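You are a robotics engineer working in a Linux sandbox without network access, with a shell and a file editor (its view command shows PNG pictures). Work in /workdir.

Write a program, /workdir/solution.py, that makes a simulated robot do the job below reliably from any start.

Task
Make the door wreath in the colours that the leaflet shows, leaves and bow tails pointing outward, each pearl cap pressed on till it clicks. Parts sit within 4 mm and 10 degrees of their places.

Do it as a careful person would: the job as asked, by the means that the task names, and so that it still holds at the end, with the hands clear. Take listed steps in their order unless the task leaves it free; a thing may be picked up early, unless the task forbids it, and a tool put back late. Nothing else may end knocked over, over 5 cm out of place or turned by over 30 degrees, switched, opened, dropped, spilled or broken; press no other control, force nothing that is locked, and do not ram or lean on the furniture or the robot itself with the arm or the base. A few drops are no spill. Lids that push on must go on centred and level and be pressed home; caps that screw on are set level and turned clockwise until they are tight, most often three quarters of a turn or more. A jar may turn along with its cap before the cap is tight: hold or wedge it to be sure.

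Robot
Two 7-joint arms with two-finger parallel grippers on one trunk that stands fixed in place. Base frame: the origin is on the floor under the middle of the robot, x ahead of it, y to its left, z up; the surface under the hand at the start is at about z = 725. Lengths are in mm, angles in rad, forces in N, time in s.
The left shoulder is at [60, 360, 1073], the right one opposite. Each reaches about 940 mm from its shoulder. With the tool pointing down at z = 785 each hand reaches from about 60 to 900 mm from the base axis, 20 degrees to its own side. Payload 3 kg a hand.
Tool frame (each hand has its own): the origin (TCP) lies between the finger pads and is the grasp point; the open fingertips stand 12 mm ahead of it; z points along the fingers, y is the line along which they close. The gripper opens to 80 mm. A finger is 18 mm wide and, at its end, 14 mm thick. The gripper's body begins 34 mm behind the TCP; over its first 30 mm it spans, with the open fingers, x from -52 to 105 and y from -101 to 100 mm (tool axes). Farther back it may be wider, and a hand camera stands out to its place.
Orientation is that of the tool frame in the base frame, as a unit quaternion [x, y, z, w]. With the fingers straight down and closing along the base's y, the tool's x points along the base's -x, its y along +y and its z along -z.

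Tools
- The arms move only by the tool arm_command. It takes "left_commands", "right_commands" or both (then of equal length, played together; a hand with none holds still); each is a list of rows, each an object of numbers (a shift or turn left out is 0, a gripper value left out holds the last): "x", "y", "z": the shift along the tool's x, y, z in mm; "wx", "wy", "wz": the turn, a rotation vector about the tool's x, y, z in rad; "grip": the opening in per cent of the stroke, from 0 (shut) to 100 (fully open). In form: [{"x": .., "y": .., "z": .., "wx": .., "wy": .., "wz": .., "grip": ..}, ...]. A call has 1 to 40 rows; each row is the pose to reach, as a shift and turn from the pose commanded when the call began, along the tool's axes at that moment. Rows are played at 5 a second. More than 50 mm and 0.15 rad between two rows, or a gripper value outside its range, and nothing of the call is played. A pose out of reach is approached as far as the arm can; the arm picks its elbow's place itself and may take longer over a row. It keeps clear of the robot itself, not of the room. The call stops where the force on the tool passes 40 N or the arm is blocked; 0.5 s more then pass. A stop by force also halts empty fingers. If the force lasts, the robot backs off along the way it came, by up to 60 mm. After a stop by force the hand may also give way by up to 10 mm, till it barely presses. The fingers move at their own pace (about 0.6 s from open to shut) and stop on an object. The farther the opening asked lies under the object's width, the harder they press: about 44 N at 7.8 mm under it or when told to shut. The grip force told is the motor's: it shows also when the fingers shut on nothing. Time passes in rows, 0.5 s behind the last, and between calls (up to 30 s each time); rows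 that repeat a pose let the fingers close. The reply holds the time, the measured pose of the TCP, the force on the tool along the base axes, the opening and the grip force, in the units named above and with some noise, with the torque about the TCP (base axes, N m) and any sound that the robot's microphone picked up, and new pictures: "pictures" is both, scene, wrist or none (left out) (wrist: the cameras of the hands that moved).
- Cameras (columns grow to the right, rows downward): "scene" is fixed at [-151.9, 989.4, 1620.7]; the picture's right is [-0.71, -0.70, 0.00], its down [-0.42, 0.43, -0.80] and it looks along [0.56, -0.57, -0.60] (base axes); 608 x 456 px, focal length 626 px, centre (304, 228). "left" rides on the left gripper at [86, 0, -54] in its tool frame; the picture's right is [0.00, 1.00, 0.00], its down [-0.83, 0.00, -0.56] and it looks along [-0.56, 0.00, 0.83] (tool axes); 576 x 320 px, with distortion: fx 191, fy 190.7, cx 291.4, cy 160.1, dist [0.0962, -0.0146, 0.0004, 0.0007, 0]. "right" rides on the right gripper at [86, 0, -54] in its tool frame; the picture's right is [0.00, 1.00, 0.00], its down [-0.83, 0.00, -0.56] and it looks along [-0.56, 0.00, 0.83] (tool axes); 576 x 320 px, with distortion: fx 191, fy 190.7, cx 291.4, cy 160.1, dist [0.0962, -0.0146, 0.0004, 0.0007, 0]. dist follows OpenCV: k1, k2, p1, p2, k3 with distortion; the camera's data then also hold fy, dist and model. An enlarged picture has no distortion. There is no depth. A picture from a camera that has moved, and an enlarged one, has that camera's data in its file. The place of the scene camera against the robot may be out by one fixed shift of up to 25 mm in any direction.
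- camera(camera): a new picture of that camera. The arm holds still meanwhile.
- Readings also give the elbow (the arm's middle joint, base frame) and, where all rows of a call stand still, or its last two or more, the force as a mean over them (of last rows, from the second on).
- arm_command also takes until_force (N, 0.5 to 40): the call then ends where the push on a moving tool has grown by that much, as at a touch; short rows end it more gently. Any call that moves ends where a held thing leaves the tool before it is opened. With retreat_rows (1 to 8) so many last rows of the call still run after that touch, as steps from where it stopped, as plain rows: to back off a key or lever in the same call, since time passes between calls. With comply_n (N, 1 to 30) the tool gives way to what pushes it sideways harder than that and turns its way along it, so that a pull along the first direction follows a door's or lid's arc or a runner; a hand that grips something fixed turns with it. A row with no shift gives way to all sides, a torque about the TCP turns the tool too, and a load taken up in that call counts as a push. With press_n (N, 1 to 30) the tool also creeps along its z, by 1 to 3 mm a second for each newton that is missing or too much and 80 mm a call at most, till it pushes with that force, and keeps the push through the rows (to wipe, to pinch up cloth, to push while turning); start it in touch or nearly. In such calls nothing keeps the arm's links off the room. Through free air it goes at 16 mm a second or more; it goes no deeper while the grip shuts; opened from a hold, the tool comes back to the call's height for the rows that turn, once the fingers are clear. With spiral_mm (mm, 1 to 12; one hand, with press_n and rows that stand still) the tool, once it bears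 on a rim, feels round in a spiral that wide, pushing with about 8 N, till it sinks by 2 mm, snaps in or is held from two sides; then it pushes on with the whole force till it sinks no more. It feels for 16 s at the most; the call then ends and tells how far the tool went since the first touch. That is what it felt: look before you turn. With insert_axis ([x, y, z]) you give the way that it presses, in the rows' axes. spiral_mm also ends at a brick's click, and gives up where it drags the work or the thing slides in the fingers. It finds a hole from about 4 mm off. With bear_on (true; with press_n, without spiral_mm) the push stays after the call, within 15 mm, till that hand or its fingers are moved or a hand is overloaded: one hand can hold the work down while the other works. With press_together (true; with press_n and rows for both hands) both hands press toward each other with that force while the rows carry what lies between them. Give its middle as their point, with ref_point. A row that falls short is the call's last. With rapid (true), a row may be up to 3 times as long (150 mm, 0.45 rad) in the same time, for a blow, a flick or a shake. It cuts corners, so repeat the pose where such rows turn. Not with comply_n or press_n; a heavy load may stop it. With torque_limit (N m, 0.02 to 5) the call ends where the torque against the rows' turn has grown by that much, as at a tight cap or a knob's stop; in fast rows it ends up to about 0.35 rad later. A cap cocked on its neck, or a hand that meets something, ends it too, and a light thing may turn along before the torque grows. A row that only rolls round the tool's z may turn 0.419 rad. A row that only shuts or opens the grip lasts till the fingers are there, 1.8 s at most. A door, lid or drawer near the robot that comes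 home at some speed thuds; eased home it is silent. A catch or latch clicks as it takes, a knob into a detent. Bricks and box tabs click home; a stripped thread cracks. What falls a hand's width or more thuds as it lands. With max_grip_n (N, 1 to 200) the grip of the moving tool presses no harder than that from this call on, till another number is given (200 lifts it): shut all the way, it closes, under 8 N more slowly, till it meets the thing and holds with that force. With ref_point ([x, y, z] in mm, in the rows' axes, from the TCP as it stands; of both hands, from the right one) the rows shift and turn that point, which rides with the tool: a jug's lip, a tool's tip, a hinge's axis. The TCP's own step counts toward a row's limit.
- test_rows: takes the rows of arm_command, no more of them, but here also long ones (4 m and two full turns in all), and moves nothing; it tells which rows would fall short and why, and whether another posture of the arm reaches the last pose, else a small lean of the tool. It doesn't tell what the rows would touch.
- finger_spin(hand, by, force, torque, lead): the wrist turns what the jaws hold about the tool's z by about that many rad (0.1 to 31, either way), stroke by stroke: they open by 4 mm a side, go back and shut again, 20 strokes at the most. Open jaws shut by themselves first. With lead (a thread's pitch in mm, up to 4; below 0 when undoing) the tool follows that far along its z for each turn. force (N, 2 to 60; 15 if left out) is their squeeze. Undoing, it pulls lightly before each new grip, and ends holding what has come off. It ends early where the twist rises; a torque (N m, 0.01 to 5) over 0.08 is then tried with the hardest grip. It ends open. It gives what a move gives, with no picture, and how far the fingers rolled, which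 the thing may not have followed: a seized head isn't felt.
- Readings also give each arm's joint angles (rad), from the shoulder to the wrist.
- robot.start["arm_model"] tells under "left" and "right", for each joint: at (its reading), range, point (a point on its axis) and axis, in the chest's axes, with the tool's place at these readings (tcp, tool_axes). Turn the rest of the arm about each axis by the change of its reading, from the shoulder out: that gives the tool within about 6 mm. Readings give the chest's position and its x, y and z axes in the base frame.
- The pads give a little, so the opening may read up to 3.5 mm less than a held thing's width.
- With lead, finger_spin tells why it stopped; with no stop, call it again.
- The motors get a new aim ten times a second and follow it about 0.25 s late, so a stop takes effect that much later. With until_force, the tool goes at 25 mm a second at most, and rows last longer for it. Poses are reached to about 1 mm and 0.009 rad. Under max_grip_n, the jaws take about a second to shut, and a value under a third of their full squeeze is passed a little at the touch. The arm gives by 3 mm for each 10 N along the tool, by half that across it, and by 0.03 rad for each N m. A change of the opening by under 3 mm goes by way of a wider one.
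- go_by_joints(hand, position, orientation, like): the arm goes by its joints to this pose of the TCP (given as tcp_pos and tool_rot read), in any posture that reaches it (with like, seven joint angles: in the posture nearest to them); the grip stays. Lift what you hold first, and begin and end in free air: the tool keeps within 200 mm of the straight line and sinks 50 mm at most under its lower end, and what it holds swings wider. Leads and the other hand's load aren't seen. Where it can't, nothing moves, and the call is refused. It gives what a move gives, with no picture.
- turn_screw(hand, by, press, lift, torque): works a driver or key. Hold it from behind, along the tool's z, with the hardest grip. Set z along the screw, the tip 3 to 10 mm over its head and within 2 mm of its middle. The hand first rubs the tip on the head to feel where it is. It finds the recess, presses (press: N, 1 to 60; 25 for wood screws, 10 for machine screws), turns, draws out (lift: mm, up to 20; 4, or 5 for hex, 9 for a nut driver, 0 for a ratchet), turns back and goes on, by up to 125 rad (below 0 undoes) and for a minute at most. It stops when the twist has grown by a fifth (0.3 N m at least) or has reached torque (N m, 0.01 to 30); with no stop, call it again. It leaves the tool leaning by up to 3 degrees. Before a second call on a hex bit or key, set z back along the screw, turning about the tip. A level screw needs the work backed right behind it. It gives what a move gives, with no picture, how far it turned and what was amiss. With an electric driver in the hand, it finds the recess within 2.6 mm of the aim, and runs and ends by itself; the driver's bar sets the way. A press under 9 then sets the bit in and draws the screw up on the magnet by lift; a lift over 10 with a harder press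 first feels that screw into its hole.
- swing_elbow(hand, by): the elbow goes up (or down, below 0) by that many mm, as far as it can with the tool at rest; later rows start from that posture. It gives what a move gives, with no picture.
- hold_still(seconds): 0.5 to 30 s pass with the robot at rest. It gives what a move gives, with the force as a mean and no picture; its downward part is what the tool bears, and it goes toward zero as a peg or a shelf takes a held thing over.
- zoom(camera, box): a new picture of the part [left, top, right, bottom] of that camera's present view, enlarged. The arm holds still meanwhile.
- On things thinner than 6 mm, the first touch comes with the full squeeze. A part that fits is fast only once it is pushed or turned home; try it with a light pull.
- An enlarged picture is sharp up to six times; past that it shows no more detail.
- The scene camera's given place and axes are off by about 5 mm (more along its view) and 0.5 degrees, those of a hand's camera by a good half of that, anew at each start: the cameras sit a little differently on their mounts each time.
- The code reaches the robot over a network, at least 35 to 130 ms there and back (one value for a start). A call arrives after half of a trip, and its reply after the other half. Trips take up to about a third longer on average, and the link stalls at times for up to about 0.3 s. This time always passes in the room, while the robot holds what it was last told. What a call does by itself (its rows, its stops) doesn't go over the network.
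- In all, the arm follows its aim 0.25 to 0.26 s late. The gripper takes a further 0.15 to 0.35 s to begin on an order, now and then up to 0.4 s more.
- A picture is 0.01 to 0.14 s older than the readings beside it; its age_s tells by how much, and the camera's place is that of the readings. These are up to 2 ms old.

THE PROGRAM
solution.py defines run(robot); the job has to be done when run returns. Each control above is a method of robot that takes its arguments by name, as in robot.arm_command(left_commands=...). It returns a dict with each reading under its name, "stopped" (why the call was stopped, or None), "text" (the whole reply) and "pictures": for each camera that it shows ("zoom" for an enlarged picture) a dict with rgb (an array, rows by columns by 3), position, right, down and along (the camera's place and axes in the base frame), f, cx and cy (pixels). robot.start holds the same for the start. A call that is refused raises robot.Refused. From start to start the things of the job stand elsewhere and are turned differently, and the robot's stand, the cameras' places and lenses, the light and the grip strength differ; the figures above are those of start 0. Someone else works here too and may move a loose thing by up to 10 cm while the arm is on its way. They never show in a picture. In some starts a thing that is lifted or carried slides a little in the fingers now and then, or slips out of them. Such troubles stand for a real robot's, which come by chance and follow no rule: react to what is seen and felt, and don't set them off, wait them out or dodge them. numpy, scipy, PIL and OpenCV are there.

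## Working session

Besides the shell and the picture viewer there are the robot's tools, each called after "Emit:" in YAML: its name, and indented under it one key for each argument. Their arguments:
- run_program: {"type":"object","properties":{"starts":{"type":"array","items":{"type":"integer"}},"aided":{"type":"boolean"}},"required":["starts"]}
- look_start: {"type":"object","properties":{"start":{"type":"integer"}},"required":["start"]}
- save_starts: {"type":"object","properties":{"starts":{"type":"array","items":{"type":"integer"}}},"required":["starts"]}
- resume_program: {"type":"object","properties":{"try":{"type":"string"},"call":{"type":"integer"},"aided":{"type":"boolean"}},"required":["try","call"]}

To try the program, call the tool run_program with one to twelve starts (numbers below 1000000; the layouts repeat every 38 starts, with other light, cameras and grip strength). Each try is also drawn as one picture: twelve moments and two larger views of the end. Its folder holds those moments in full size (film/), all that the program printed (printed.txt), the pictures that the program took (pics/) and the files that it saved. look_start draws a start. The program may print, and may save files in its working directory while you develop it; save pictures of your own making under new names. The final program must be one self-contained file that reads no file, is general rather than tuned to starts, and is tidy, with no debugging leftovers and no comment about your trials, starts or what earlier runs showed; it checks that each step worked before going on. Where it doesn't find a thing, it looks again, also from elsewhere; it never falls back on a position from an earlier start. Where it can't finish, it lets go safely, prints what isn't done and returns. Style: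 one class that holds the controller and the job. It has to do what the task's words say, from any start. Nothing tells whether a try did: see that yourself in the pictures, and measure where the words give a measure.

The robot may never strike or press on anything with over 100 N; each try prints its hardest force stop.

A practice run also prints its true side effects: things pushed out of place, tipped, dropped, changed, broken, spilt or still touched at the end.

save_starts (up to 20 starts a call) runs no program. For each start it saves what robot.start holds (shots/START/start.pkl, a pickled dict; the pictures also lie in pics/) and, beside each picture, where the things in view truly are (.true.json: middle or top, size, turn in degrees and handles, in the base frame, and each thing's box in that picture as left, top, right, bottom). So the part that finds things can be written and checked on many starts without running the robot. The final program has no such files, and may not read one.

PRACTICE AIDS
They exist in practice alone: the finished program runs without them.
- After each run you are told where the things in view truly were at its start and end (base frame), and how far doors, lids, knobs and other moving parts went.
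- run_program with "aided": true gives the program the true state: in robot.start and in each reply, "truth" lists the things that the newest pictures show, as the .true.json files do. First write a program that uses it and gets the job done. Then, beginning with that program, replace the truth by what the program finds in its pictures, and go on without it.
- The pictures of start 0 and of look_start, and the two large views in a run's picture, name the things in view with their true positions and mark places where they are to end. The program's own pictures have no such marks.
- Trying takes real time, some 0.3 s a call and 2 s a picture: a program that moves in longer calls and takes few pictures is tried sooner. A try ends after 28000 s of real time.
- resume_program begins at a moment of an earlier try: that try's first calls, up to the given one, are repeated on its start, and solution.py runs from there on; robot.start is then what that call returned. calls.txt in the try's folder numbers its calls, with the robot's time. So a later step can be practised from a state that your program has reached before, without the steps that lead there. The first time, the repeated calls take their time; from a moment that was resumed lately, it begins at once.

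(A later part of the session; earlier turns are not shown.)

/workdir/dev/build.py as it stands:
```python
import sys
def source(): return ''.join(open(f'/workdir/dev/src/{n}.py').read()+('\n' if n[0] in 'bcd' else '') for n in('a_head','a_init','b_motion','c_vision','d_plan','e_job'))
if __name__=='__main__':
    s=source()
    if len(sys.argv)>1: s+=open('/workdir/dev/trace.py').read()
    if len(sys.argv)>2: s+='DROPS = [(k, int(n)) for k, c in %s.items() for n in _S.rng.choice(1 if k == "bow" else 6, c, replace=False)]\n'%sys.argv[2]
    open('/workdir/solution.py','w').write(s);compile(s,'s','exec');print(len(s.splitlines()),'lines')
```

```bash
cd /workdir; sed -n 1,260p dev/src/e_job.py
```

```text
    # ---- taking stock ----

    def survey(self):
        """Takes pictures of the whole table, each time from slightly different places, and maps them."""
        aside = (0, 55, 25)[self.surveys % 3]
        self.surveys += 1
        self.overviews = []
        for hand, lanes in (("left", (560, 330, 100)), ("right", (-100, -310))):
            for lane, y in enumerate(lanes):
                for x in (380, 570, 755)[::(-1) ** lane]:
                    self.travel(hand, shift(x, y + aside, 950) @ DOWN)
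                    self.overviews.append(self.wide_view(hand))
        self.balance_colours()
        self.draw_layers()
        if self.leaflet is None or self.wall is None:
            self.find_backdrop()
        ring = self.find_ring()
        if ring is None or self.leaflet is None:
            raise RuntimeError("the ring or the leaflet wasn't found")
        if not self.ring_measured or np.abs(offset(self.ring, ring) / [8, 8, 8, 1, 1, 0.1]).max() > 1:
            self.ring, self.ring_measured = ring, False
        self.take_stock()
        self.map_is_fresh = True

    def take_stock(self):
        """Lists the loose parts on the map and works out where the hands may go."""
        self.boards = self.board_heights()
        self.loose = []
        for colour in KINDS:
            found = self.loose_parts(colour)
            found += [self.part_at(spot) for spot in self.places if spot.colour == colour == "white"]
            self.search_heights(colour, found)
            if colour == "white":
                found = [part for part in found if part.likeness > 0.3]
                found.sort(key=lambda part: 0.4 * len(self.setbacks_of(part)) - min(part.likeness, 1.3))
                found = found[:len(PEGS) - sum(spot.filled for spot in self.places if spot.colour == colour)]
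            self.loose += found
        sure = [part.point for part in self.loose if part.likeness >= 1]
        self.widen_tabletop(np.vstack([place(self.ring, lathe((120, 0))), *sure]))

    def widen_tabletop(self, things):
        """Takes the ground between the job's things as free table; the hands keep higher the farther they stray."""
        corners = np.r_[np.argwhere(self.tabletop), np.transpose(self.cells(things))][:, ::-1].astype(np.int32)
        self.tabletop = cv2.fillConvexPoly(self.tabletop.astype(np.uint8), cv2.convexHull(corners), 1) > 0
        unknown = np.clip(ndimage.distance_transform_edt(~self.tabletop) * CELL - 110, 0, 110)
        self.surroundings = np.maximum(self.backdrop_heights(5), TABLE + unknown)
        self.update_heights()

    def part_at(self, spot):
        """A part that may be lying at a place on the wreath, where the map wouldn't show it."""
        point = place(self.ring @ spot.seat, FORMS[spot.colour].middle[None])
        return loose_part(spot.colour, point[0], point, 0.3)

    def calibrate_cameras(self):
        """Finds the exact places of the hand cameras from pictures of the bare ring."""
        views = []
        for hand in sorted(HANDS, key=self.parked.get):
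            taken = []
            centre = self.ring[:3, 3] + [0, 0, 20]
            for distance in (200, 300, 200, 300):
                taken.append(self.look(hand, centre, 115, [distance - 20, distance + 20], taken))
            fittings = [(self.ring @ fitting(step))[:3, 3] + [0, 0, 20] for step in SOCKETS]
            for point in sorted(fittings, key=lambda point: np.linalg.norm(point - self.shoulder(hand)))[:3]:
                taken.append(self.look(hand, point, 65, (125, 145), taken[4:]))
            views += taken
        if self.calibrate(views) < 0.5:
            raise RuntimeError("the ring doesn't look as expected")
        self.calibrated = self.ring_measured = True
        self.draw_layers()
        self.fit_leaflet()
        self.take_stock()

    def measure_ring(self):
        """Fits the ring's pose to new pictures."""
        centre = self.ring[:3, 3] + [0, 0, 20]
        views = [self.look("left", centre, 125, (220, 300))]
        views.append(self.look("left", centre, 125, (220, 300), views))
        self.follow_ring(views, 9)
        self.ring_measured = True

    def follow_ring(self, views, reach=4):
        """Corrects the ring's pose by its sockets and pegs in some pictures, or else by all that is on it."""
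        fittings, seated = self.wreath_bodies()
        spread = [5, 5, 0, 0, 0, 2]
        fit = self.align(views, fittings, self.ring, spread, reach, moved(self.ring, seated))
        if fit.share < 0.5:
            fit = max(fit, self.align(views, fittings + seated, self.ring, spread, 10), key=lambda fit: fit.share)
        if fit.share < 0.4:
            self.map_is_fresh = self.ring_measured = False
            self.heights = np.maximum(self.heights, TABLE + 50)
            raise RuntimeError("the ring isn't where it was")
        self.ring = fit.pose

    def read_leaflet(self):
        """Lists the places to fill, in the leaflet's order and colours."""
        sheet = self.leaflet @ turn("y", LEAFLET.lean)
        panel = place(sheet, np.array([[0, 105, 55]]))[0]
        views, order = [], None
        while order is None:
            if len(views) == 3:
                raise RuntimeError("the leaflet's colours can't be made out")
            views.append(self.look("left", panel, 60, (240, 320), views, sheet[:3, 0]))
            order = self.blossom_order(views[-1])
        wanted = [("green", step) for step in SOCKETS] + [(order[abs(step) // 2 - 1], step) for step in PEGS]
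        wanted += [("white", step) for step in PEGS] + [("red", 0)]
        self.places = [Record(colour=colour, step=step, seat=fitting(step) @ shift(z=FORMS[colour].seat),
                              pose=None, filled=False, clicked=False) for colour, step in wanted]

    def handiest(self, point):
        """The hand for which a point is neither too far nor too near."""
        spans = {hand: np.linalg.norm((point - self.shoulder(hand))[:2]) for hand in HANDS}
        return min(HANDS, key=lambda hand: max(spans[hand], 1700 - 3 * spans[hand]) + 100 * self.parked[hand])

    def locate(self, part):
        """Measures a loose part's pose from two sides; tells whether it is there."""
        hand = self.handiest(part.point)
        views = [self.look(hand, part.point, part.form.radius + 16, (160, 220))]
        for _ in range(2):
            views.append(self.look(hand, part.point, part.form.radius + 16, (160, 220), views))
            for other in views[:-1]:
                fit = self.fit_part([other, views[-1]], part.colour, part.point)
                if fit and fit.share > (0.7 if part.colour == "white" else 0.55):
                    if any(spot.filled and spot.colour == part.colour and self.sits_at(spot, fit.pose)
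                           for spot in self.places):
                        return False
                    self.set_pose(part, fit.pose)
                    self.widen_tabletop(part.point[None])
                    part.views = [other, views[-1]]
                    return True
        return False

    def set_pose(self, part, pose):
        """Enters a loose part's pose in the map."""
        part.pose, part.cloud = pose, place(pose, part.form.points)
        part.point = place(pose, part.form.middle[None])[0]
        self.update_heights()

    def resting_pose(self, spot):
        """The pose in which a part comes to rest in its place."""
        return self.ring @ spot.seat @ turn("x", -FORMS[spot.colour].droop)

    def sits_at(self, spot, pose):
        """Whether a pose is that of a part which sits well in its place; for a pearl cap, the click tells the rest."""
        error = np.linalg.inv(self.resting_pose(spot)) @ pose
        aside, high, lean = np.hypot(*error[:2, 3]), error[2, 3], np.degrees(np.arccos(min(error[2, 2], 1)))
        if spot.colour == "white":
            return aside < 5 and -3 < high < 8 and lean < 35
        pitch = 360 / FORMS[spot.colour].sides
        yaw = (np.degrees(np.arctan2(error[1, 0], error[0, 0])) + pitch / 2) % pitch - pitch / 2
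        return aside < 3 and abs(high) < 2.8 and lean < 6 and abs(yaw) < 8

    # ---- handling parts ----

    def pick(self, part, plan):
        """Takes a part and lifts it."""
        hand = plan.hand
        self.set_opening(hand, plan.width + PLAY)
        self.travel(hand, part.pose @ plan.grasp @ shift(z=-STANDOFF), plan.pick_joints)
        view = self.close_view(hand, part.point, part.form.radius + 10)
        bodies, screens = self.bodies(part.colour), self.screens(part.point)
        turning = 0 if part.colour == "white" else 3
        pose = self.align(part.views + [view], bodies, part.pose, [2, 2, 2] + [turning] * 3, 2.5, screens).pose
        part.pose = None
        if self.align([view], bodies, pose, [1, 1, 1, 1, 1, 1], 2, screens).share < 0.4:
            raise RuntimeError("it isn't where it was")
        tool = pose @ plan.grasp
        self.checked = False
        if self.slide(hand, tool, ease=2, until_force=5) > 3.2:
            self.withdraw(hand)
            raise RuntimeError("the fingers met something on the way in")
        miss = offset(self.tool(hand), tool)
        stopped = all(self.set_opening(hand, 0, max_grip_n=part.form.force) for _ in range(2))
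        width = self.opening(hand)
        if stopped or width < max(0.4 * plan.width, 3) or (plan.place and abs(width + 0.8 - plan.width) > 4):
            self.let_go(hand, plan.width + PLAY)
            raise RuntimeError(f"the grip is {width:.0f} mm wide")
        self.held = Record(hand=hand, part=part, pose=shift(miss[0], 0, miss[2]) @ np.linalg.inv(plan.grasp),
                           width=width, origin=tool, origin_joints=self.joints(hand))
        self.loose = [other for other in self.loose if other is not part]
        self.update_heights()
        self.lift(part.cloud)

    def lift(self, cloud):
        """Lifts the held part; one that reaches under the wreath's leaves or petals is drawn out first."""
        hand = self.held.hand
        outward = (cloud.mean(0) - self.ring[:3, 3]) * [1, 1, 0]
        beside = np.linalg.norm(outward) > 125
        if beside and any(cKDTree(cover[:, :2]).query(cloud[:, :2])[0].min() < 3 for cover in self.seated_clouds()):
            self.slide(hand, shift(*25 * outward / np.linalg.norm(outward)) @ self.aims[hand], until_force=5)
        self.slide(hand, shift(z=STANDOFF) @ self.aims[hand], step=8)

    def withdraw(self, hand):
        self.slide(hand, self.aims[hand] @ shift(z=-STANDOFF), step=8)

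    def let_go(self, hand, opening):
        """Opens the fingers and draws them back."""
        self.set_opening(hand, opening)
        self.withdraw(hand)

    def lay_down(self, play=PLAY - 2):
        """Leaves the held part loose where it is, opening the fingers by some play."""
        held, self.held = self.held, None
        self.loose.append(held.part)
        self.set_pose(held.part, self.tool(held.hand) @ held.pose)
        held.part.pose = None
        self.let_go(held.hand, held.width + play)

    def put_down(self, tool, joints, play=PLAY - 2):
        """Sets the held part on the table."""
        hand = self.held.hand
        self.travel(hand, shift(z=STANDOFF) @ tool, joints)
        if self.slide(hand, shift(z=7) @ tool, until_force=5) < 1:
            self.slide(hand, shift(z=-1) @ tool, step=1, until_force=3)
        self.lay_down(play)

    def measure_held(self):
        """Measures how the part sits in the fingers."""
        held, form = self.held, self.held.part.form
        middle = place(self.tool(held.hand) @ held.pose, form.middle[None])[0]
        view = self.close_view(held.hand, middle, form.radius + 8)
        view.hidden = self.cover(view)
        pearl = held.part.colour == "white"
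        spread, screens = [3, 0.4, 3, *form.sway, 1], self.screens(view.tool[:3, 3])
        fit = self.align([view], self.held_bodies(), view.tool, spread, 6, screens)
        if fit.share < 0.75:
            starts = [shift(x, 0, z) for x, z in ((4, -2), (-4, 2), (2, 4), (-2, -4))]
            starts += [] if pearl else [turn("y", pitch) for pitch in (-20, 20)]
            fits = [self.align([view], self.held_bodies(), view.tool @ start, spread, 4, screens) for start in starts]
            fit = max([fit] + fits, key=lambda fit: fit.share)
        if fit.share > (0.7 if pearl else 0.5):
            held.pose = np.linalg.inv(view.tool) @ fit.pose @ held.pose
        elif not pearl:
            raise RuntimeError("it can't be made out in the fingers")

    def insert(self, plan):
        """Takes the held part over its place, lines it up by sight, and lowers it by feel until it is home."""
        hand, form, spot = plan.hand, self.held.part.form, plan.place
        seat = np.linalg.inv(self.ring) @ plan.target
        self.travel(hand, shift(z=HOVER) @ plan.target @ plan.grasp, plan.joints)
        for _ in range(3):
            self.measure_held()
            self.follow_ring([self.close_view(hand, (self.ring @ seat)[:3, 3], 65)])
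            home = self.ring @ seat @ np.linalg.inv(self.held.pose)
            if self.clearance(home, plan.width, self.map_heights()) < -5:
                raise RuntimeError("it has slid too far in the fingers")
            self.snapped = False
            if self.slide(hand, shift(z=form.entry + 4) @ home, until_force=4) < 1:
                self.slide(hand, shift(z=-1.5) @ home, step=1.2, until_force=4)
                self.press_home(spot, home)
            if self.snapped or (self.tool(hand) - home)[2, 3] < 3.5:
                spot.pose, spot.clicked = np.linalg.inv(self.ring) @ plan.target @ turn("x", -form.droop), self.snapped
                if spot.colour == "white":
                    self.slide(hand, shift(z=1.2) @ self.aims[hand])
                return self.lay_down(6 if spot.colour == "white" else PLAY - 2)
            self.slide(hand, shift(z=HOVER) @ home)
        spot.pose = spot.seat
        raise RuntimeError("it doesn't go in")

    def press_home(self, spot, home):
        """Pushes the held part down as long as it gives; where it sticks high up, it feels round for the way in."""
```

```bash
cd /workdir; sed -n 260,520p dev/src/e_job.py
```

```text
        """Pushes the held part down as long as it gives; where it sticks high up, it feels round for the way in."""
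        hand, pearl, short = self.held.hand, spot.colour == "white", np.inf
        for _ in range(3):
            before, short = short, (self.tool(hand) - home)[2, 3]
            stuck = before - short < 0.7
            if self.snapped or (stuck and short < 3.5) or (not pearl and short < 1.5):
                return
            self.push(hand, 14 if pearl else 8, **({"spiral_mm": 4} if stuck else {}))

    def click_pearl(self, spot):
        """Presses a pearl cap that stands on its peg home with the shut fingertips."""
        yaw, lean = grid(range(0, 360, 30), (0, -15, 15)).T
        top = self.ring @ spot.seat @ shift(z=FORMS[spot.colour].corners[:, 2].max())
        hand, tool, joints = self.reach_for(top @ turn("ZY", yaw, lean) @ DOWN @ shift(z=-12))
        self.set_opening(hand, 0)
        self.travel(hand, shift(z=15) @ tool, joints)
        self.snapped = self.checked = False
        self.slide(hand, shift(z=-1) @ tool, step=1.2, until_force=4)
        self.push(hand, 20)
        spot.clicked = self.snapped or (self.tool(hand) - tool)[2, 3] < 1.5
        self.withdraw(hand)
        if not spot.clicked:
            raise RuntimeError("it doesn't click")

    def doubt_pearls(self):
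        """Takes the pearl caps near the hands as no longer clicked home."""
        for spot in self.places:
            if min(np.linalg.norm((self.ring @ spot.seat - self.tool(hand))[:3, 3]) for hand in HANDS) < 70:
                spot.clicked = False

    def inside_ring(self, step):
        """Tool poses that put the shut fingertips into the ring, near a fitting that has no blossom."""
        return self.ring @ fitting(step) @ shift(0, -42, 17) @ turn("z", np.array([0, 180])) @ DOWN

    def draw_ring(self, step, far):
        """Draws the ring some way toward one of its fittings."""
        hand, tool, joints = self.reach_for(self.inside_ring(step))
        way = (self.ring @ fitting(step))[:3, 1]
        self.set_opening(hand, 0)
        self.travel(hand, shift(z=STANDOFF) @ tool, joints)
        self.ring_measured = False
        if self.slide(hand, tool, until_force=5) < 2:
            gone = way * max(far - self.slide(hand, shift(*way * (far + 7)) @ tool, step=2, until_force=15), 0)
            self.ring, self.drawn = shift(*gone) @ self.ring, self.drawn + gone
            self.slide(hand, shift(*way * -6) @ self.aims[hand])
        self.withdraw(hand)
        self.update_heights()
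        self.measure_ring()

    def make_room(self, spot):
        """Draws the ring back by its hanger's side if the leaflet leaves the hand no room over a place."""
        options = FORMS[spot.colour].grasps
        upright = tilt(options.poses) < 11
        tools, heights = spot.seat @ options.poses[upright], ndimage.maximum_filter(self.surroundings, 3)
        rooms = [self.working_room(self.ring @ shift(y=-back) @ tools, options.widths[upright], heights).max()
                 for back in range(41)]
        if rooms[0] <= 1 < max(rooms):
            self.draw_ring(HANGER_STEP, np.argmax(np.minimum(rooms, 8)))

    def uncover(self, part):
        """Draws the ring away from a part that lies on the table too close to it; tells whether it did."""
        gaps = self.gaps_to_ring(part.cloud)
        if part.cloud[:, 2].min() > TABLE + 11 or gaps.min() > 35:
            return False
        things = [GROUND[np.maximum(self.boards, self.backdrop_heights(50)) > TABLE]]
        things = np.concatenate(things + [other.cloud for other in self.loose])
        heights, ways = self.map_heights(), [(5, None, 0)]
        for step, far in grid((0, HANGER_STEP) + SOCKETS, (15, 25, 35)):
            move = far * (self.ring @ fitting(step))[:3, 1]
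            clear = self.clearance(self.inside_ring(step), 0, heights).min() > 0
            clear &= (self.gaps_to_ring(things - move) < 0).sum() <= (self.gaps_to_ring(things) < 0).sum()
            if clear and np.linalg.norm(self.drawn + move) < 45:
                ways.append((np.mean(self.gaps_to_ring(part.cloud - move) - gaps), step, far))
        _, step, far = max(ways, key=lambda way: way[0])
        if far:
            self.draw_ring(step, far)
        return far > 0

    def check_place(self, view, spot):
        """Ticks off a place if a picture shows its part sitting well there; otherwise it is left in doubt."""
        start, before, spot.pose = self.ring @ spot.pose, spot.pose, None
        spread = [2, 2, 2] + [0 if spot.colour == "white" else 4] * 3
        fit = self.align([view], self.bodies(spot.colour), start, spread, 5, self.screens(start[:3, 3]))
        spot.pose, spot.filled = before, False
        if (spot.clicked or spot.colour != "white") and fit.share > 0.5 and self.sits_at(spot, fit.pose):
            self.fill(spot, fit.pose)
        return spot.filled

    def fill(self, spot, pose):
        """Ticks off a place."""
        spot.filled, spot.pose = True, np.linalg.inv(self.ring) @ pose
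        self.forget_parts_at(spot)

    def forget_parts_at(self, spot):
        """Strikes what lies at a place off the list of loose parts."""
        point = self.part_at(spot).point
        self.loose = [part for part in self.loose
                      if part.colour != spot.colour or np.linalg.norm((part.point - point)[:2]) > 25]
        self.update_heights()

    # ---- the job ----

    def free_places(self, colour):
        """The places of a colour that are still to be filled; a pearl goes only on top of a blossom."""
        bare = [spot.step for spot in self.places if not spot.filled and KINDS[spot.colour] == "blossom"]
        return [spot for spot in self.places
                if spot.colour == colour and not spot.filled and not (colour == "white" and spot.step in bare)]

    def get_ready(self):
        """Empties the hands and renews whatever isn't known any more."""
        if self.held:
            self.put_down(self.held.origin, self.held.origin_joints)
        if not (self.map_is_fresh and self.calibrated):
            self.survey()
        if not self.calibrated:
            self.calibrate_cameras()
        if not self.ring_measured:
            self.measure_ring()
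        if not self.places:
            self.read_leaflet()

    def free_part(self, part, places):
        """For a part that is hemmed in: a plan once its neighbours are measured, or a neighbour to move away."""
        near = [other for other in self.loose if 0 < np.linalg.norm(other.point - part.point) < 110]
        near.sort(key=lambda other: np.linalg.norm(other.point - part.point))
        near = [other for other in near if other.pose is not None or self.locate(other)]
        for candidate in ([part, *near] if near else []):
            plan = self.plan(candidate, places if candidate is part else [])
            if plan:
                return candidate, plan
        return part, None

    def next_part(self, colour, places):
        """The part to see to: one whose place is in doubt, else the loose one with the fewest setbacks."""
        for spot in places:
            if spot.pose is not None:
                self.forget_parts_at(spot)
                spot.pose = None
                self.loose.append(self.part_at(spot))
                return self.loose[-1]
        parts = [part for part in self.loose if part.colour == colour]
        if not parts:
            self.map_is_fresh = False
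            raise RuntimeError("none is in sight")
        return min(parts, key=lambda part: (len(self.setbacks_of(part)), part.likeness < 0.9,
                                            np.linalg.norm(part.point - self.ring[:3, 3])))

    def move_a_part(self, colour):
        """Takes one loose part of a colour to the wreath, or a step nearer to it."""
        places = self.free_places(colour)
        if colour == "red" and places[0].pose is None:
            self.make_room(places[0])
        part = self.next_part(colour, places)
        self.setbacks.append(Record(colour=colour, point=part.point, tool=np.zeros((4, 4))))
        if part.pose is None and not self.locate(part):
            self.map_is_fresh = False
            raise RuntimeError("it isn't where it was")
        spot = next((spot for spot in places if self.sits_at(spot, part.pose)), None)
        if spot is None:
            self.carry(part, [spot for spot in places if not self.blocked(spot, part)] or places)
        else:
            self.fill(spot, part.pose)
            if colour == "white" and not spot.clicked:
                spot.filled = False
                self.click_pearl(spot)
        self.setbacks.pop()

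    def blocked(self, spot, part):
        """Whether some loose part other than the given one lies over a place."""
        point = self.part_at(spot).point
        return any(np.linalg.norm((other.point - point)[:2]) < other.form.radius + 12
                   for other in self.loose if other is not part)

    def carry(self, part, places):
        """Picks a part up, takes it to a place on the wreath or to a better spot, and looks whether it is home."""
        plan = self.plan(part, places)
        if plan is None:
            part, plan = self.free_part(part, places)
        if plan is None or (plan.place is None and len(self.setbacks_of(part)) > 1):
            pose, part.pose = part.pose, None
            if self.uncover(part):
                return
            if plan is None:
                raise RuntimeError("no hand can take it")
            part.pose = pose
        self.setbacks[-1].tool = part.pose @ plan.grasp
        self.pick(part, plan)
        if plan.place is None:
            part.moves += 1
            self.put_down(plan.target @ plan.grasp, plan.joints, 2 * PLAY)
        else:
            self.insert(plan)
            view = self.close_view(plan.hand, part.point, 60)
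            self.follow_ring([view])
            if not self.check_place(view, plan.place):
                raise RuntimeError("it doesn't seem to be home")

    def inspect(self):
        """Looks the wreath over; a place that doesn't look right is left in doubt, to be seen to again."""
        points = np.array([(self.ring @ fitting(step))[:3, 3] + [0, 0, 25] for step in (0, 3, 6, -6, -3)])
        views = [self.look(self.handiest(point), point, 80, (160, 220), along=(0.4, 0, -0.9)) for point in points]
        self.follow_ring(views)
        for spot in self.places:
            if spot.filled and KINDS[spot.colour] != "blossom":
                nearest = np.argsort(np.linalg.norm(points - self.part_at(spot).point, axis=1))[:2]
                any(self.check_place(views[index], spot) for index in nearest)
        self.checked = True

    def clear_hands(self):
        """Sets down whatever is still held right where it is, and parks the arms."""
        if self.held:
            hand = self.held.hand
            self.slide(hand, shift(z=TABLE - self.tool(hand)[2, 3]) @ self.aims[hand], until_force=4)
            self.lay_down()
        for hand in HANDS:
            self.park(hand)

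    def attempt(self, name, *actions):
        """Runs some actions in turn; tells whether all went well."""
        try:
            for action in actions:
                action()
            return True
        except (RuntimeError, self.robot.Refused) as trouble:
            print(f"{name}: {trouble}")
            return False

    def fill_places(self):
        """Fills the free places colour by colour, and moves on when many attempts in a row have filled none."""
        for colour in dict.fromkeys(spot.colour for spot in self.places):
            patience = PATIENCE
            while patience and (places := self.free_places(colour)):
                self.attempt(f"{colour} {KINDS[colour]}", self.get_ready, lambda: self.move_a_part(colour))
                patience = PATIENCE if any(spot.filled for spot in places) else patience - 1

    def make_wreath(self):
        """Fills the places, then checks the whole wreath and puts right what is amiss."""
        ready = any(self.attempt("getting ready", self.get_ready) for _ in range(4))
        self.fill_places()
        for _ in range(3):
            if ready and not self.checked:
                self.attempt("checking the wreath", self.get_ready, self.inspect)
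                self.fill_places()
        any(self.attempt("clearing the hands", self.clear_hands) for _ in range(2))
        missing = [f"{spot.colour} {KINDS[spot.colour]}" for spot in self.places if not spot.filled]
        missing += [] if self.checked else ["the last check" if ready else "the whole wreath"]
        print("Not done: " + ", ".join(missing) if missing else "The wreath is done.")


def run(robot):
    WreathMaker(robot).make_wreath()
```

```bash
cd /workdir; cat dev/src/c_vision.py
```

```text
    # ---- finding outlines ----

    def score(self, view, colour):
        """How much each pixel looks like a colour; the step at the outline of such a thing is about 1."""
        if colour not in view.scores:
            rgb = cv2.GaussianBlur(view.rgb.astype(np.float32), (0, 0), 0.6) * self.white_balance[view.hand] + 3
            if colour not in HUES:
                view.scores[colour] = np.log(rgb.min(-1) + 10) / np.float32(0.45)
            else:
                hue, saturation, _ = cv2.split(cv2.cvtColor(rgb.astype(np.float32), cv2.COLOR_RGB2HSV))
                low, high, least = HUES[colour]
                inside = (high - low) / 2 - np.abs((hue - (low + high) / 2 + 180) % 360 - 180)
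                view.scores[colour] = np.clip(0.5 + np.minimum(inside / 4, (saturation - least) / 0.16), 0, 1)
        return view.scores[colour].astype(np.float32)

    @staticmethod
    def sample(image, pixels):
        """An image's values at fractional pixels."""
        flat = np.asarray(pixels, np.float32).reshape(-1, pixels.shape[-2], 2)
        values = cv2.remap(image, flat, None, cv2.INTER_LINEAR, borderMode=cv2.BORDER_REPLICATE)
        return values.reshape(pixels.shape[:-1] + image.shape[2:])

    def cover(self, view, held=()):
        """The pixels hidden by the fingers and by some bodies in the tool frame."""
        hidden = np.zeros(view.rgb.shape[:2], np.uint8)
        for piece in finger_pieces(view.opening) + [piece for piece, _ in held]:
            pixels = self.project(view, place(view.tool, piece))[0]
            cv2.fillConvexPoly(hidden, cv2.convexHull(np.clip(pixels, -2e4, 2e4).astype(np.int32)), 1)
        return cv2.dilate(hidden, np.ones((9, 9), np.uint8)) > 0

    def outline(self, view, bodies, screens):
        """Points on the outline of coloured convex pieces that shows among some others: place, normal and colour."""
        hulls = []
        for index, (piece, colour) in enumerate([*bodies, *screens]):
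            pixels, seen = self.project(view, piece)
            if seen[:, 2].min() > 15 and (pixels.max(0) > 0).all() and (pixels.min(0) < view.rgb.shape[1::-1]).all():
                order = cv2.convexHull(pixels.astype(np.float32), returnPoints=False)[:, 0]
                distance = np.linalg.norm(seen.mean(0))
                hulls.append((distance, piece[order], pixels[order], LOOKS.index(colour) + 1, index))
        labels = np.zeros(view.rgb.shape[:2], np.uint8)
        rows = [np.zeros((0, 8))]
        for _, corners, pixels, label, index in sorted(hulls, key=lambda hull: -hull[0]):
            cv2.fillConvexPoly(labels, np.rint(pixels * 8).astype(np.int32), label, shift=3)
            if index >= len(bodies):
                continue
            corners = np.c_[corners, pixels]
            sides = np.roll(corners, -1, 0) - corners
            lengths = np.linalg.norm(sides[:, 3:], axis=1) + 1e-9
            along = np.arange(0, lengths.sum(), 4.0)
            side = np.searchsorted(np.cumsum(lengths), along)
            share = 1 - (np.cumsum(lengths)[side] - along) / lengths[side]
            normals = sides[side][:, [4, 3]] * [1, -1] / lengths[side, None]
            rows.append(np.c_[corners[side] + share[:, None] * sides[side], normals, np.full(len(side), label)])
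        rows = np.concatenate(rows)
        rows = rows[((rows[:, 3:5] > 5) & (rows[:, 3:5] < np.array(labels.shape[::-1]) - 6)).all(1)]
        inner, outer = (tuple(np.rint(rows[:, 3:5] + k * rows[:, 5:7]).astype(int).T[::-1]) for k in (-1.5, 2.5))
        rows = rows[(labels[inner] == rows[:, 7]) & (labels[outer] != rows[:, 7]) & ~view.hidden[outer]]
        return rows[:, :3], rows[:, 5:7], rows[:, 7].astype(int) - 1

    def edges(self, view, bodies, reach, screens=()):
        """Looks across a predicted outline for the real one: the gaps in mm, and the directions they lie in."""
        points, normals, labels = self.outline(view, bodies, screens)
        if not len(points):
            return Record(points=points, ways=points, gaps=np.zeros(0), found=np.zeros(0, bool))
        pixels, seen = self.project(view, points)
        ways = np.c_[normals, -(normals * seen[:, :2]).sum(1) / seen[:, 2]] * view.focus[0] / seen[:, 2:]
        scale = np.linalg.norm(ways, axis=1)
        span = int(max(3, reach * np.median(scale)))
        window = int(np.clip(0.6 * np.median(scale), 2, 5))
        probes = pixels[:, None] + np.arange(-span - window, span + window + 1)[:, None] * normals[:, None]
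        profiles = np.zeros(probes.shape[:2])
        for label in set(labels):
            profiles[labels == label] = self.sample(self.score(view, LOOKS[label]), probes[labels == label])
        kernel = np.linspace(1, 0.4, window)
        steps = ndimage.correlate1d(profiles, np.r_[kernel[::-1], 0, -kernel] / kernel.sum())[:, window:-window]
        steps = np.maximum(steps, -steps * np.take([REVERSAL.get(look, 0) for look in LOOKS], labels)[:, None])
        steps[self.sample(view.hidden.astype(np.float32), probes[:, window:-window]) > 0] = 0
        worth = np.tanh(steps) * (1 - 0.3 * np.abs(np.linspace(-1, 1, 2 * span + 1)))
        best = np.clip(worth.argmax(1), 1, 2 * span - 1)
        before, peak, after = (steps[np.arange(len(best)), best + k] for k in (-1, 0, 1))
        nudge = np.clip(0.5 * (after - before) / np.maximum(2 * peak - before - after, 1e-6), -1, 1)
        return Record(points=points, ways=ways / scale[:, None] @ self.camera_pose(view)[:3, :3].T,
                      gaps=(best - span + nudge) / scale, found=peak > 0.25)

    @staticmethod
    def leverage(edges, pose):
        """How the gaps close per shift and turn about the axes of a pose."""
        ways = edges.ways @ pose[:3, :3]
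        return np.c_[ways, np.cross(place(np.linalg.inv(pose), edges.points), ways)]

    @staticmethod
    def robust_step(rows, gaps, scale, spread, prior):
        """The step that closes most of the gaps, held to a prior step with some spread."""
        step = np.zeros(len(spread))
        for _ in range(4):
            weights = 1 / (1 + ((gaps - rows @ step) / scale) ** 2) / (3 * scale) ** 2
            step = np.linalg.solve(rows.T * weights @ rows + np.diag(spread ** -2.0),
                                   rows.T * weights @ gaps + prior / spread ** 2)
        return step

    def align(self, views, bodies, pose, spread, reach=5.0, screens=()):
        """Fits the pose of coloured pieces to pictures, with a spread for each axis of shift and turn.

        It also gives the share of the outline that matches, and how many more points match than don't.
        """
        start, spread = pose, np.r_[spread[:3], np.radians(spread[3:])] + 1e-4
        for reach in np.r_[np.geomspace(reach, 1.5, 5), 1.5, 1.5]:
            edges = [self.edges(view, moved(pose, bodies), reach, screens) for view in views]
            rows = np.concatenate([self.leverage(e, pose)[e.found] for e in edges])
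            gaps = np.concatenate([e.gaps[e.found] for e in edges])
            pose = pose @ twist(self.robust_step(rows, gaps, reach / 4, spread, offset(pose, start)))
        matches = [e.found & (np.abs(e.gaps) < 0.7) for e in edges]
        shares = [match.sum() / max(len(match), 25) for match in matches]
        return Record(pose=pose, share=(min(shares) + np.mean(shares)) / 2, support=(2 * np.hstack(matches) - 1).sum())

    @staticmethod
    def bodies(colour, pose=np.eye(4)):
        """The coloured convex pieces of a part in a pose."""
        return moved(pose, [(piece, colour) for piece in FORMS[colour].pieces] + FORMS[colour].marks)

    def held_bodies(self):
        return self.bodies(self.held.part.colour, self.held.pose)

    def silhouette(self, view, colour, point):
        """The patch of a colour nearest to a point: the distance field round it and its reach in all directions."""
        patch = cv2.morphologyEx((self.score(view, colour) > 0.5).astype(np.uint8), cv2.MORPH_CLOSE, np.ones((5, 5)))
        labels = ndimage.label(patch)[0]
        solid = np.argwhere(cv2.erode(patch, np.ones((9, 9))))
        if not len(solid):
            return None
        nearest = solid[np.linalg.norm(solid[:, ::-1] - self.project(view, point[None])[0], axis=1).argmin()]
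        patch = ndimage.binary_fill_holes(labels == labels[tuple(nearest)])
        away = cv2.GaussianBlur(ndimage.distance_transform_edt(~(patch | view.hidden)).astype(np.float32), (0, 0), 1.5)
        pixels = np.argwhere(patch)[:, ::-1]
        ways = lathe((1, 0), sides=24)[:, :2]
        return Record(field=np.dstack([away, np.gradient(away, axis=1), np.gradient(away, axis=0)]), ways=ways,
                      reach=(pixels @ ways.T).max(0))

    def rough_poses(self, views, colour, point):
        """The few poses, out of all the ways a part can lie, in which it best fills its patches in the pictures."""
        form = FORMS[colour]
        corners, solid = form.corners - form.middle, form.solid
        poses = np.concatenate([shift(*point) @ turn("ZXY", np.arange(0, 360, 25), *lean) for lean in LEANS])
        patches = [self.silhouette(view, colour, point) for view in views]
        if None in patches:
            return []
        for iteration in range(14):
            rows, gaps = [], []
            arms = corners @ poses[:, :3, :3].transpose(0, 2, 1)
            for view, patch in zip(views, patches):
                pixels, seen = self.project(view, arms + poses[:, None, :3, 3])
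                values = self.sample(patch.field, pixels) * solid[:, None]
                reach = pixels @ patch.ways.T
                short = np.maximum(patch.reach - reach.max(1), 0)
                ways = np.concatenate([-values[..., 1:], patch.ways * (short[..., None] > 0)], 1)
                ways = ways @ self.camera_pose(view)[:3, :2].T
                levers = np.concatenate([arms, np.take_along_axis(arms, reach.argmax(1)[..., None], 1)], 1)
                rows.append(np.concatenate([ways, np.cross(levers, ways) / 20 * (iteration > 1)], 2))
                gaps.append(np.c_[values[..., 0], short] * seen[..., 2].mean(1, keepdims=True) / view.focus[0])
            rows, gaps = np.concatenate(rows, 1), np.concatenate(gaps, 1)
            weighted = rows.transpose(0, 2, 1) / (1 + (gaps[:, None] / 5) ** 2)
            step = np.linalg.solve(weighted @ rows + np.eye(6), weighted @ gaps[..., None])[..., 0]
            poses[:, :3, :3] = Rotation.from_rotvec(step[:, 3:] / 20).as_matrix() @ poses[:, :3, :3]
            poses[:, :3, 3] += step[:, :3]
        lowest = place(poses, corners)[..., 2].min(1)
        misfit = np.log1p(gaps).mean(1) + 0.02 * np.maximum(np.abs(lowest - TABLE - 8) - 12, 0)
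        best = []
        for pose in poses[np.argsort(misfit)[:80]] @ shift(*-form.middle):
            if len(best) < 4 and all(form.tree.query(place(np.linalg.inv(other) @ pose, form.corners))[0].max() > 4
                                     for other in best):
                best.append(pose)
        return best

    def fit_part(self, views, colour, point):
        """The best fit of a loose part near a point, or None."""
        if colour == "white":
            return self.fit_pearl(views, point)
        fits = [self.align(views, self.bodies(colour), pose, [20, 20, 20, 30, 30, 30], 5, self.screens(point))
                for pose in self.rough_poses(views, colour, point)]
        return max(fits, key=lambda fit: fit.share, default=None)

    def fit_pearl(self, views, point):
        """The best fit of a pearl cap near a point, or None; one that has rolled over shows its flat face and hole."""
        centred = shift(*-FORMS["white"].middle)
        bodies = self.bodies("white", centred)
        fits = [self.align(views, bodies, shift(*(point + step)), [20, 20, 20, 0, 0, 0], 9)
                for step in lathe((0, 0), (9, 0), sides=4)[3:]]
        upright = max(fits, key=lambda fit: fit.share)
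        fits = [self.align(views, bodies, upright.pose @ turn("ZX", yaw, lean), [3, 3, 3, 20, 20, 0], 3)
                for lean, step in ((25, 120), (80, 40), (115, 40), (150, 72), (180, 360))
                for yaw in range(0, 360, step)]
        fit = max(fits, key=lambda fit: fit.support)
        if fit.support < upright.support + 25:
            fit = upright
        fit.pose = fit.pose @ turn("z", np.degrees(np.arctan2(fit.pose[2, 1], fit.pose[2, 0]))) @ centred
        inside = self.project(views[0], place(fit.pose, FORMS["white"].points))[0]
        tints = [self.sample(self.score(views[0], colour), inside) for colour in KINDS if colour != "white"]
        return fit if np.max(tints, 0).mean() < 0.3 else None

    def screens(self, point):
        """What there is of the wreath round a point."""
        bodies = moved(self.ring, sum(self.wreath_bodies(), []))
        return [body for body in bodies if np.linalg.norm(body[0].mean(0) - point) < 110]

    def calibrate(self, views):
        """Fits the ring's pose and both cameras' places on their hands to pictures of the bare ring."""
        spread = np.r_[20, 20, 0.02, 1e-4, 1e-4, 0.1, np.tile([3, 3, 3, 0.01, 0.01, 0.01], 2)]
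        start = self.ring
        for reach in (9, 7, 5, 4, 3, 2, 1.5, 1.5, 1.5):
            rows, gaps, shares = [], [], []
            for view in views:
                edges = self.edges(view, moved(self.ring, BARE_RING), reach)
                camera = -self.leverage(edges, self.camera_pose(view))
                rows.append(np.hstack([self.leverage(edges, self.ring)]
                                      + [camera * (hand == view.hand) for hand in HANDS])[edges.found])
                gaps.append(edges.gaps[edges.found])
                shares.append((np.abs(gaps[-1]) < 0.7).sum() / max(len(edges.gaps), 25))
            prior = np.r_[offset(self.ring, start), -np.concatenate([self.mount_errors[hand] for hand in HANDS])]
            step = self.robust_step(np.concatenate(rows), np.concatenate(gaps), reach / 4, spread, prior)
            self.ring = self.ring @ twist(step[:6])
            for hand, change in zip(HANDS, step[6:].reshape(2, 6)):
                self.mount_errors[hand] = self.mount_errors[hand] + change
        return float(np.median(shares))

    # ---- the map of the table ----

    def balance_colours(self):
        """Takes the commonest tint in the overviews, the grey of the table, as each camera's white."""
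        for hand in HANDS:
            pixels = [view.rgb[:200:2, 100:-100:2].reshape(-1, 3) for view in self.overviews if view.hand == hand]
            tints = np.log(np.concatenate(pixels) + 1.0)
            tints -= tints.mean(1, keepdims=True)
            grey = np.median(tints, 0)
            for radius in (0.16, 0.1, 0.06):
                apart = np.linalg.norm(tints - grey, axis=1)
                grey = np.median(tints[apart <= apart.min() + radius], 0)
            self.white_balance[hand] = np.exp(-grey).astype(np.float32)

    def sight(self, view, points):
        """The pixels of some points in an overview, and their distances (infinite for those that don't show well)."""
        pixels, seen = self.project(view, points)
        shown = (seen[..., 2] > 0) & (np.abs(pixels[..., 0] - 288) < 280) & (np.abs(pixels[..., 1] - 105) < 100)
        shown &= self.sample(view.hidden.astype(np.float32), pixels) == 0
        return pixels, np.where(shown, np.linalg.norm(seen, axis=-1), np.inf)

    def draw_layers(self):
        """Maps of the table from above, each cell from the nearest picture: colours, spots and brightness slopes."""
        nearest = np.full(GROUND.shape[:2], np.inf)
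        around = np.rint(lathe((18 / CELL, 0), sides=12)[:, :2]).astype(int)
        self.layers = {}
        for view in self.overviews:
            pixels, distance = self.sight(view, GROUND + [0, 0, BOARD])
            layers = {colour: self.sample(self.score(view, colour), pixels) for colour in HUES}
            light = self.sample(self.score(view, "white"), pixels)
            coloured = np.max([layers[colour] for colour in HUES], 0)
            disc = cv2.getStructuringElement(cv2.MORPH_ELLIPSE, (19, 19))
            layers["white"] = cv2.morphologyEx(light, cv2.MORPH_TOPHAT, disc) * (1 - coloured)
            layers["dark"] = cv2.morphologyEx(light, cv2.MORPH_BLACKHAT, disc[::2, ::2]) * layers["wood"]
            layers["spot"] = light - np.sort([np.roll(light, step, (0, 1)) for step in around], 0)[-3]
            layers["rise_x"], layers["rise_y"] = np.gradient(cv2.GaussianBlur(light, (0, 0), 1.0))
            better = distance < nearest
            nearest[better] = distance[better]
            for name, layer in layers.items():
                self.layers.setdefault(name, np.zeros_like(layer))[better] = layer[better]
            view.scores.clear()

    def find_ring(self):
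        """The ring's pose from the map: a wooden band round a hole, turned so that the sockets' colours match."""
        radius = np.hypot(*np.mgrid[-62:63, -62:63]) * CELL
        band, hole = (radius > 82) & (radius < 118), radius < 74
        wood = np.max([self.layers[colour] for colour in HUES], 0)
        kernel = (band / band.sum() - hole / hole.sum()).astype(np.float32)
        match = cv2.filter2D(wood, -1, kernel, borderType=cv2.BORDER_CONSTANT)
        row, column = np.unravel_index(match.argmax(), match.shape)
        poses = shift(MAP_X[row], MAP_Y[column], TABLE) @ turn("z", np.arange(360))
        spots = self.cells(place(poses, np.array([fitting(step)[:3, 3] for step in (0,) + SOCKETS])))
        red, green = (cv2.GaussianBlur(self.layers[colour], (0, 0), 3)[spots] for colour in ("red", "green"))
        colours = 3 * red[:, 0] + green[:, 1:].sum(1)
        return poses[colours.argmax()] if match.max() > 0.5 and colours.max() > 1.5 else None

    def find_line(self, rise, length, centres, yaws):
        """The pose (x across, y along) of the straight line on which the brightness rises most."""
        rise = cv2.GaussianBlur(np.clip(rise, -0.25, 0.25), (0, 0), 1.0)
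        line = grid([0], np.linspace(-length / 2, length / 2, 60), [0])
        fits = []
        for yaw in yaws:
            strength = rise[self.cells(centres[:, None] + place(turn("z", yaw), line))].mean(1)
            fits.append((strength.max(), shift(*centres[strength.argmax()]) @ turn("z", yaw)))
        strength, pose = max(fits, key=lambda fit: fit[0])
        return pose if strength > 0.06 else None

    def find_backdrop(self):
        """Finds the foot of the leaflet and the wall at the table's right end."""
        self.leaflet = self.find_line(self.layers["rise_x"], LEAFLET.width,
                                      grid(np.arange(700, 1020, 2), np.arange(-150, 300, 6), [TABLE]), range(-16, 17))
        self.wall = self.find_line(-self.layers["rise_y"], 400, grid([500], np.arange(-740, -420, 2), [TABLE]),
                                   range(-105, -74))
        if self.leaflet is not None:
            self.fit_leaflet()

    def fit_leaflet(self):
        """Refines the leaflet's pose by the outline of its lower part."""
        views = [view for view in self.overviews if view.tool[0, 3] > 500]
        lean = turn("y", LEAFLET.lean)
        sheet = [(place(lean, block(0.2, LEAFLET.width, 0, 120)), "white")]
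        rest = [(place(self.leaflet @ lean, block(0.2, LEAFLET.width + 30, 100, 160)), "white")]
        self.leaflet = self.align(views, sheet, self.leaflet, [8, 8, 0, 0, 0, 2], 12, rest).pose

    def loose_parts(self, colour):
        """The things of a colour that lie on the map away from the wreath and the leaflet."""
        layer = self.layers[colour]
        if colour == "white":
            mask, least, most, height = layer > 0.8, 100, 800, 19
        else:
            mask, least, most, height = cv2.morphologyEx(layer, cv2.MORPH_CLOSE, np.ones((3, 3))) > 0.5, 260, 9000, 32
        labels, _ = ndimage.label(mask & self.open_ground(colour))
        parts = []
        for index, box in enumerate(ndimage.find_objects(labels), 1):
            patch = labels[box] == index
            if least <= patch.sum() * CELL ** 2 <= most and max(patch.shape) * CELL < 160:
                cloud = GROUND[box][patch]
                likeness = np.clip(len(cloud) * CELL ** 2 / (1200 if KINDS[colour] == "blossom" else 400), 0.6, 1)
                if colour == "white":
                    narrow, wide = np.linalg.eigvalsh(np.cov(cloud[:, :2].T))
                    likeness = np.percentile(self.layers["spot"][box][patch], 75)
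                    likeness *= (narrow / wide) ** 0.3 * min(len(cloud) * CELL ** 2 / 200, 1)
                reach = min(np.linalg.norm((cloud.mean(0) - self.shoulder(hand))[:2]) for hand in HANDS)
                if likeness > 0.5 and reach < 940:
                    top = cloud + [0, 0, height + self.boards[box][patch].max() - TABLE]
                    parts.append(loose_part(colour, cloud.mean(0) + [0, 0, 12], top, likeness))
        return parts

    def votes(self, colour, points):
        """How far the overviews agree that a thing of a colour is at some points."""
        total, count = np.zeros((2, *points.shape[:-1]))
        for view in self.overviews:
            pixels, distance = self.sight(view, points)
            if (shown := distance < 480).any():
                image = self.score(view, colour)
                if colour == "white":
                    disc = cv2.getStructuringElement(cv2.MORPH_ELLIPSE, (25, 25))
                    plain = 1 - np.max([self.score(view, hue) for hue in HUES], 0)
                    image = np.minimum(cv2.morphologyEx(image, cv2.MORPH_TOPHAT, disc) * plain, 1.5)
                image = cv2.GaussianBlur(image, (0, 0), FORMS[colour].radius / 3.7)
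                total += shown * np.log(self.sample(image, pixels) + 0.1)
                count += shown
                view.scores.clear()
        return np.exp(total / count.clip(1)) * (count > 1)

    def search_heights(self, colour, parts):
        """Corrects the places of parts that seem to lie at the wreath: they may be on top of it, over the map."""
        parts = [part for part in parts if self.gaps_to_ring(part.point) < 25]
        if not parts:
            return
        box = grid(range(-33, 34, 3), range(-33, 34, 3), range(9, 56, 4))
        points = np.array([[*part.point[:2], TABLE] + box for part in parts])
        votes = self.votes(colour, points) * (self.backdrop_heights(20)[self.cells(points)] < TABLE + 1)
        for spot in self.places:
            if spot.filled and spot.colour == colour:
                seen = place(np.linalg.inv(self.ring @ spot.pose), points)
                votes *= FORMS[colour].tree.query(seen, distance_upper_bound=8)[0] > 8
        for part, near, worth in zip(parts, points, votes):
            point = near[worth.argmax()]
            if worth.max() > (1.15 if colour == "white" else 0.3):
                part.point, part.cloud = point, part.cloud + point - part.point
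                part.likeness = worth.max() - 0.3 if colour == "white" else part.likeness
                votes *= np.linalg.norm(points - point, axis=-1) > 20
            elif colour == "white":
                part.likeness *= 0.7

    def gaps_to_ring(self, points):
        """How far points are from the ring's band, seen from above."""
        return np.abs(np.linalg.norm((points - self.ring[:3, 3])[..., :2], axis=-1) - 100) - 20

    def open_ground(self, colour):
        """The cells in which a patch of this colour is neither part of the wreath nor a picture on the leaflet."""
        own = np.zeros(GROUND.shape[:2], np.uint8)
        for piece, piece_colour in sum(self.wreath_bodies(), [(HANGER, "red"), (HANGER, "white")]):
            if piece_colour == colour:
                corners = np.transpose(self.cells(place(self.ring, piece))[::-1]).astype(np.int32)
                cv2.fillConvexPoly(own, cv2.convexHull(corners), 1)
        own = ndimage.binary_dilation(own, iterations=6)
        return ~own & (self.backdrop_heights(0) < TABLE + 1)

    def wreath_bodies(self):
        """The fittings that show, and the parts that sit on the wreath, in the ring's frame."""
        done = [spot for spot in self.places if spot.pose is not None]
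        covered = [(KINDS[spot.colour], spot.step) for spot in done if spot.step in PEGS]
        fittings = [holder(kind, step) for kind in STEPS for step in STEPS[kind] if (kind, step) not in covered]
        return fittings, [body for spot in done for body in self.bodies(spot.colour, spot.pose)]

    def backdrop_heights(self, margin):
        """The height map of the leaflet and the walls; where they haven't been found, of where they could be."""
        heights = np.full(GROUND.shape[:2], TABLE)
        if self.leaflet is None:
            heights[GROUND[..., 0] > 820] = 2000
        else:
            behind, aside, _ = place(np.linalg.inv(self.leaflet), GROUND).transpose(2, 0, 1)
            slope = np.clip((behind + margin) / np.tan(np.radians(LEAFLET.lean)), 0, LEAFLET.length)
            heights += slope * (np.abs(aside) < LEAFLET.width / 2 + 2 + margin)
            heights[behind > LEAFLET.depth] = 2000
        heights[place(np.linalg.inv(self.wall_pose()), GROUND)[..., 0] > -margin] = 2000
        return heights

    def board_heights(self):
        """The height map of the wooden boards and the sockets on them."""
        wood = (self.layers["wood"] > 0.5) & (self.layers["yellow"] < 0.3)
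        wood &= np.linalg.norm(GROUND - self.ring[:3, 3], axis=-1) > 126
        wood = cv2.morphologyEx(wood.astype(np.uint8), cv2.MORPH_OPEN, np.ones((7, 7)))
        boards = np.zeros(wood.shape, np.uint8)
        for contour in cv2.findContours(wood, cv2.RETR_EXTERNAL, cv2.CHAIN_APPROX_SIMPLE)[0]:
            if cv2.contourArea(contour) * CELL ** 2 > 15000:
                cv2.fillConvexPoly(boards, np.rint(cv2.boxPoints(cv2.minAreaRect(contour))).astype(np.int32), 1)
        parts = np.max([self.layers[colour] for colour in KINDS if colour != "white"], 0)
        holes = (cv2.blur(self.layers["dark"], (3, 3)) > 0.8) & (cv2.blur(parts, (7, 7)) < 0.15)
        holes &= ndimage.binary_erosion(boards, iterations=8) & (ndimage.maximum_filter(self.layers["white"], 13) < 1.3)
        return TABLE + BOARD * boards + 10.0 * ndimage.binary_dilation(holes, np.ones((3, 3)), iterations=3)

    def blossom_order(self, view):
        """The blossoms' colours from the bow to the hanger in the leaflet's picture of the finished wreath, or None."""
        aside, up = np.meshgrid(np.arange(35.0, 175.0, 0.5), np.arange(14.0, 98.0, 0.5))
        panel = place(self.leaflet @ turn("y", LEAFLET.lean), np.dstack([0 * up, aside, up]))
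        rgb = self.sample(view.rgb, self.project(view, panel)[0]).astype(np.float32)
        hue, saturation, value = cv2.split(cv2.cvtColor(rgb / np.median(rgb, (0, 1)), cv2.COLOR_RGB2HSV))
        levels = {}
        for colour in ("pink", "yellow", "purple"):
            apart = (hue - np.mean(HUES[colour][:2]) + 180) % 360 - 180
            likeness = (saturation * value * np.exp(-(apart / 20) ** 2)).ravel()
            best = np.argsort(likeness)[-120:]
            if np.median(likeness[best]) < 0.06:
                return None
            levels[colour] = np.median(up.ravel()[best])
        order = sorted(levels, key=levels.get)
        return order if np.diff([levels[colour] for colour in order]).min() > 8 else None
```

```bash
cd /workdir; python dev/build.py; awk 'length>120' solution.py | wc -l; ls runs | grep 028; ls runs/028_start17 | head -50; cat dev/sd.sh; cat dev/t_unc.py; cat dev/t_vote2.py
```

```text
1758 lines
0
028_start10
028_start14
028_start17
028_start18
028_start19
028_start20
028_start23
028_start9
calls.txt
film
film.png
fits
pics
printed.txt
solution.py
trace.txt
python dev/sm.py "$@" | sed -e "s/dropped on purpose/D/g; s/ SURVEY/ S/g; s/it isn't where it was/GONE/g; s/no hand can take it/NOHAND/g; s/the grip is/grip/g; s/ H[0-9]*:[.0-9/]*//g" | tr '|' '\n' | grep -E "plain|D|RING|GONE|!" | cut -c1-130 | awk '/GONE|NOHAND|none is/{n++; if(n>2) next} !/GONE|NOHAND|none is/{n=0} {print}'
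import sys;sys.path.insert(0,'dev')
from t_rel import *
w,p=get('runs/025_start122/fits/089_plan.pkl');w.setbacks=[];p.moves=0;R0=w.ring.copy();rng=np.random.default_rng(int(sys.argv[1]))
w.loose=[p]
def draw(step,far): w.ring=S.shift(*far*(w.ring@S.fitting(step))[:3,1])@w.ring;print('draw',step,far,end=' ')
w.draw_ring=draw
if sys.argv[1]=='0':
  for step in (0,7,1,3):
    for a in (0,90):
        t=R0@S.fitting(step)@S.shift(0,-42+(7 if a==0 else 12),17)@S.turn('z',a)@S.DOWN
        pts=S.place(t,S.GRIPPER.points);cl=np.concatenate(w.seated_clouds()+[S.place(R0,S.FITTINGS)])
        print(step,a,S.cKDTree(cl).query(pts)[0].min().round(1),w.clearance(w.inside_ring(step),0,w.map_heights()))
for r in [(60,70),(130,140)][int(sys.argv[1])]:
  for ang in range(0,360,33):
    w.ring=R0.copy();c=S.place(R0@S.turn('z',ang),np.array([[0,r,0]]))[0]
    if w.boards[w.cells(c)]>726: continue
    lie=rng.random()<.6
    Q=S.turn('z',rng.uniform(0,360))@S.turn('y',-80 if lie else 0);Q=S.shift(*(c-S.place(Q,p.form.middle[None])[0]))@Q;Q=S.shift(z=725-S.place(Q,p.form.corners)[:,2].min())@Q
    w.set_pose(p,Q);t=time.time();pl=w.plan(p,w.free_places('white'));print(r,ang,'side' if lie else 'up',desc(p,pl)[:22],end=' ')
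    if pl is None and w.uncover(p): print(desc(p,w.plan(p,w.free_places('white')))[:22],end='')
    print(' %.0fs'%(time.time()-t),flush=True)
import sys;sys.path.insert(0,'dev')
from off import *
for a in sys.argv[1:]:
    run,k=a.split(':');w,d=restore('runs/'+run.replace('/','_start')+'/fits/%03d.pkl'%int(k));w.overviews=d['views'];w.places=d['places'];w.leaflet,w.wall=d['leaflet'],d['wall'];w.draw_layers();w.boards=w.board_heights()
    f=w.loose_parts('white');n=len(f);b=['%s%.2f'%(p.point[:2].round().astype(int),p.likeness) for p in f];f+=[w.part_at(s) for s in w.places if s.colour=='white'];w.search_heights('white',f)
    print(a,*['%s>%s%.2f'%(x,p.point.round().astype(int),p.likeness) for x,p in zip(b,f)],'|',*['%.2f'%p.likeness for p in f[n:]])
```

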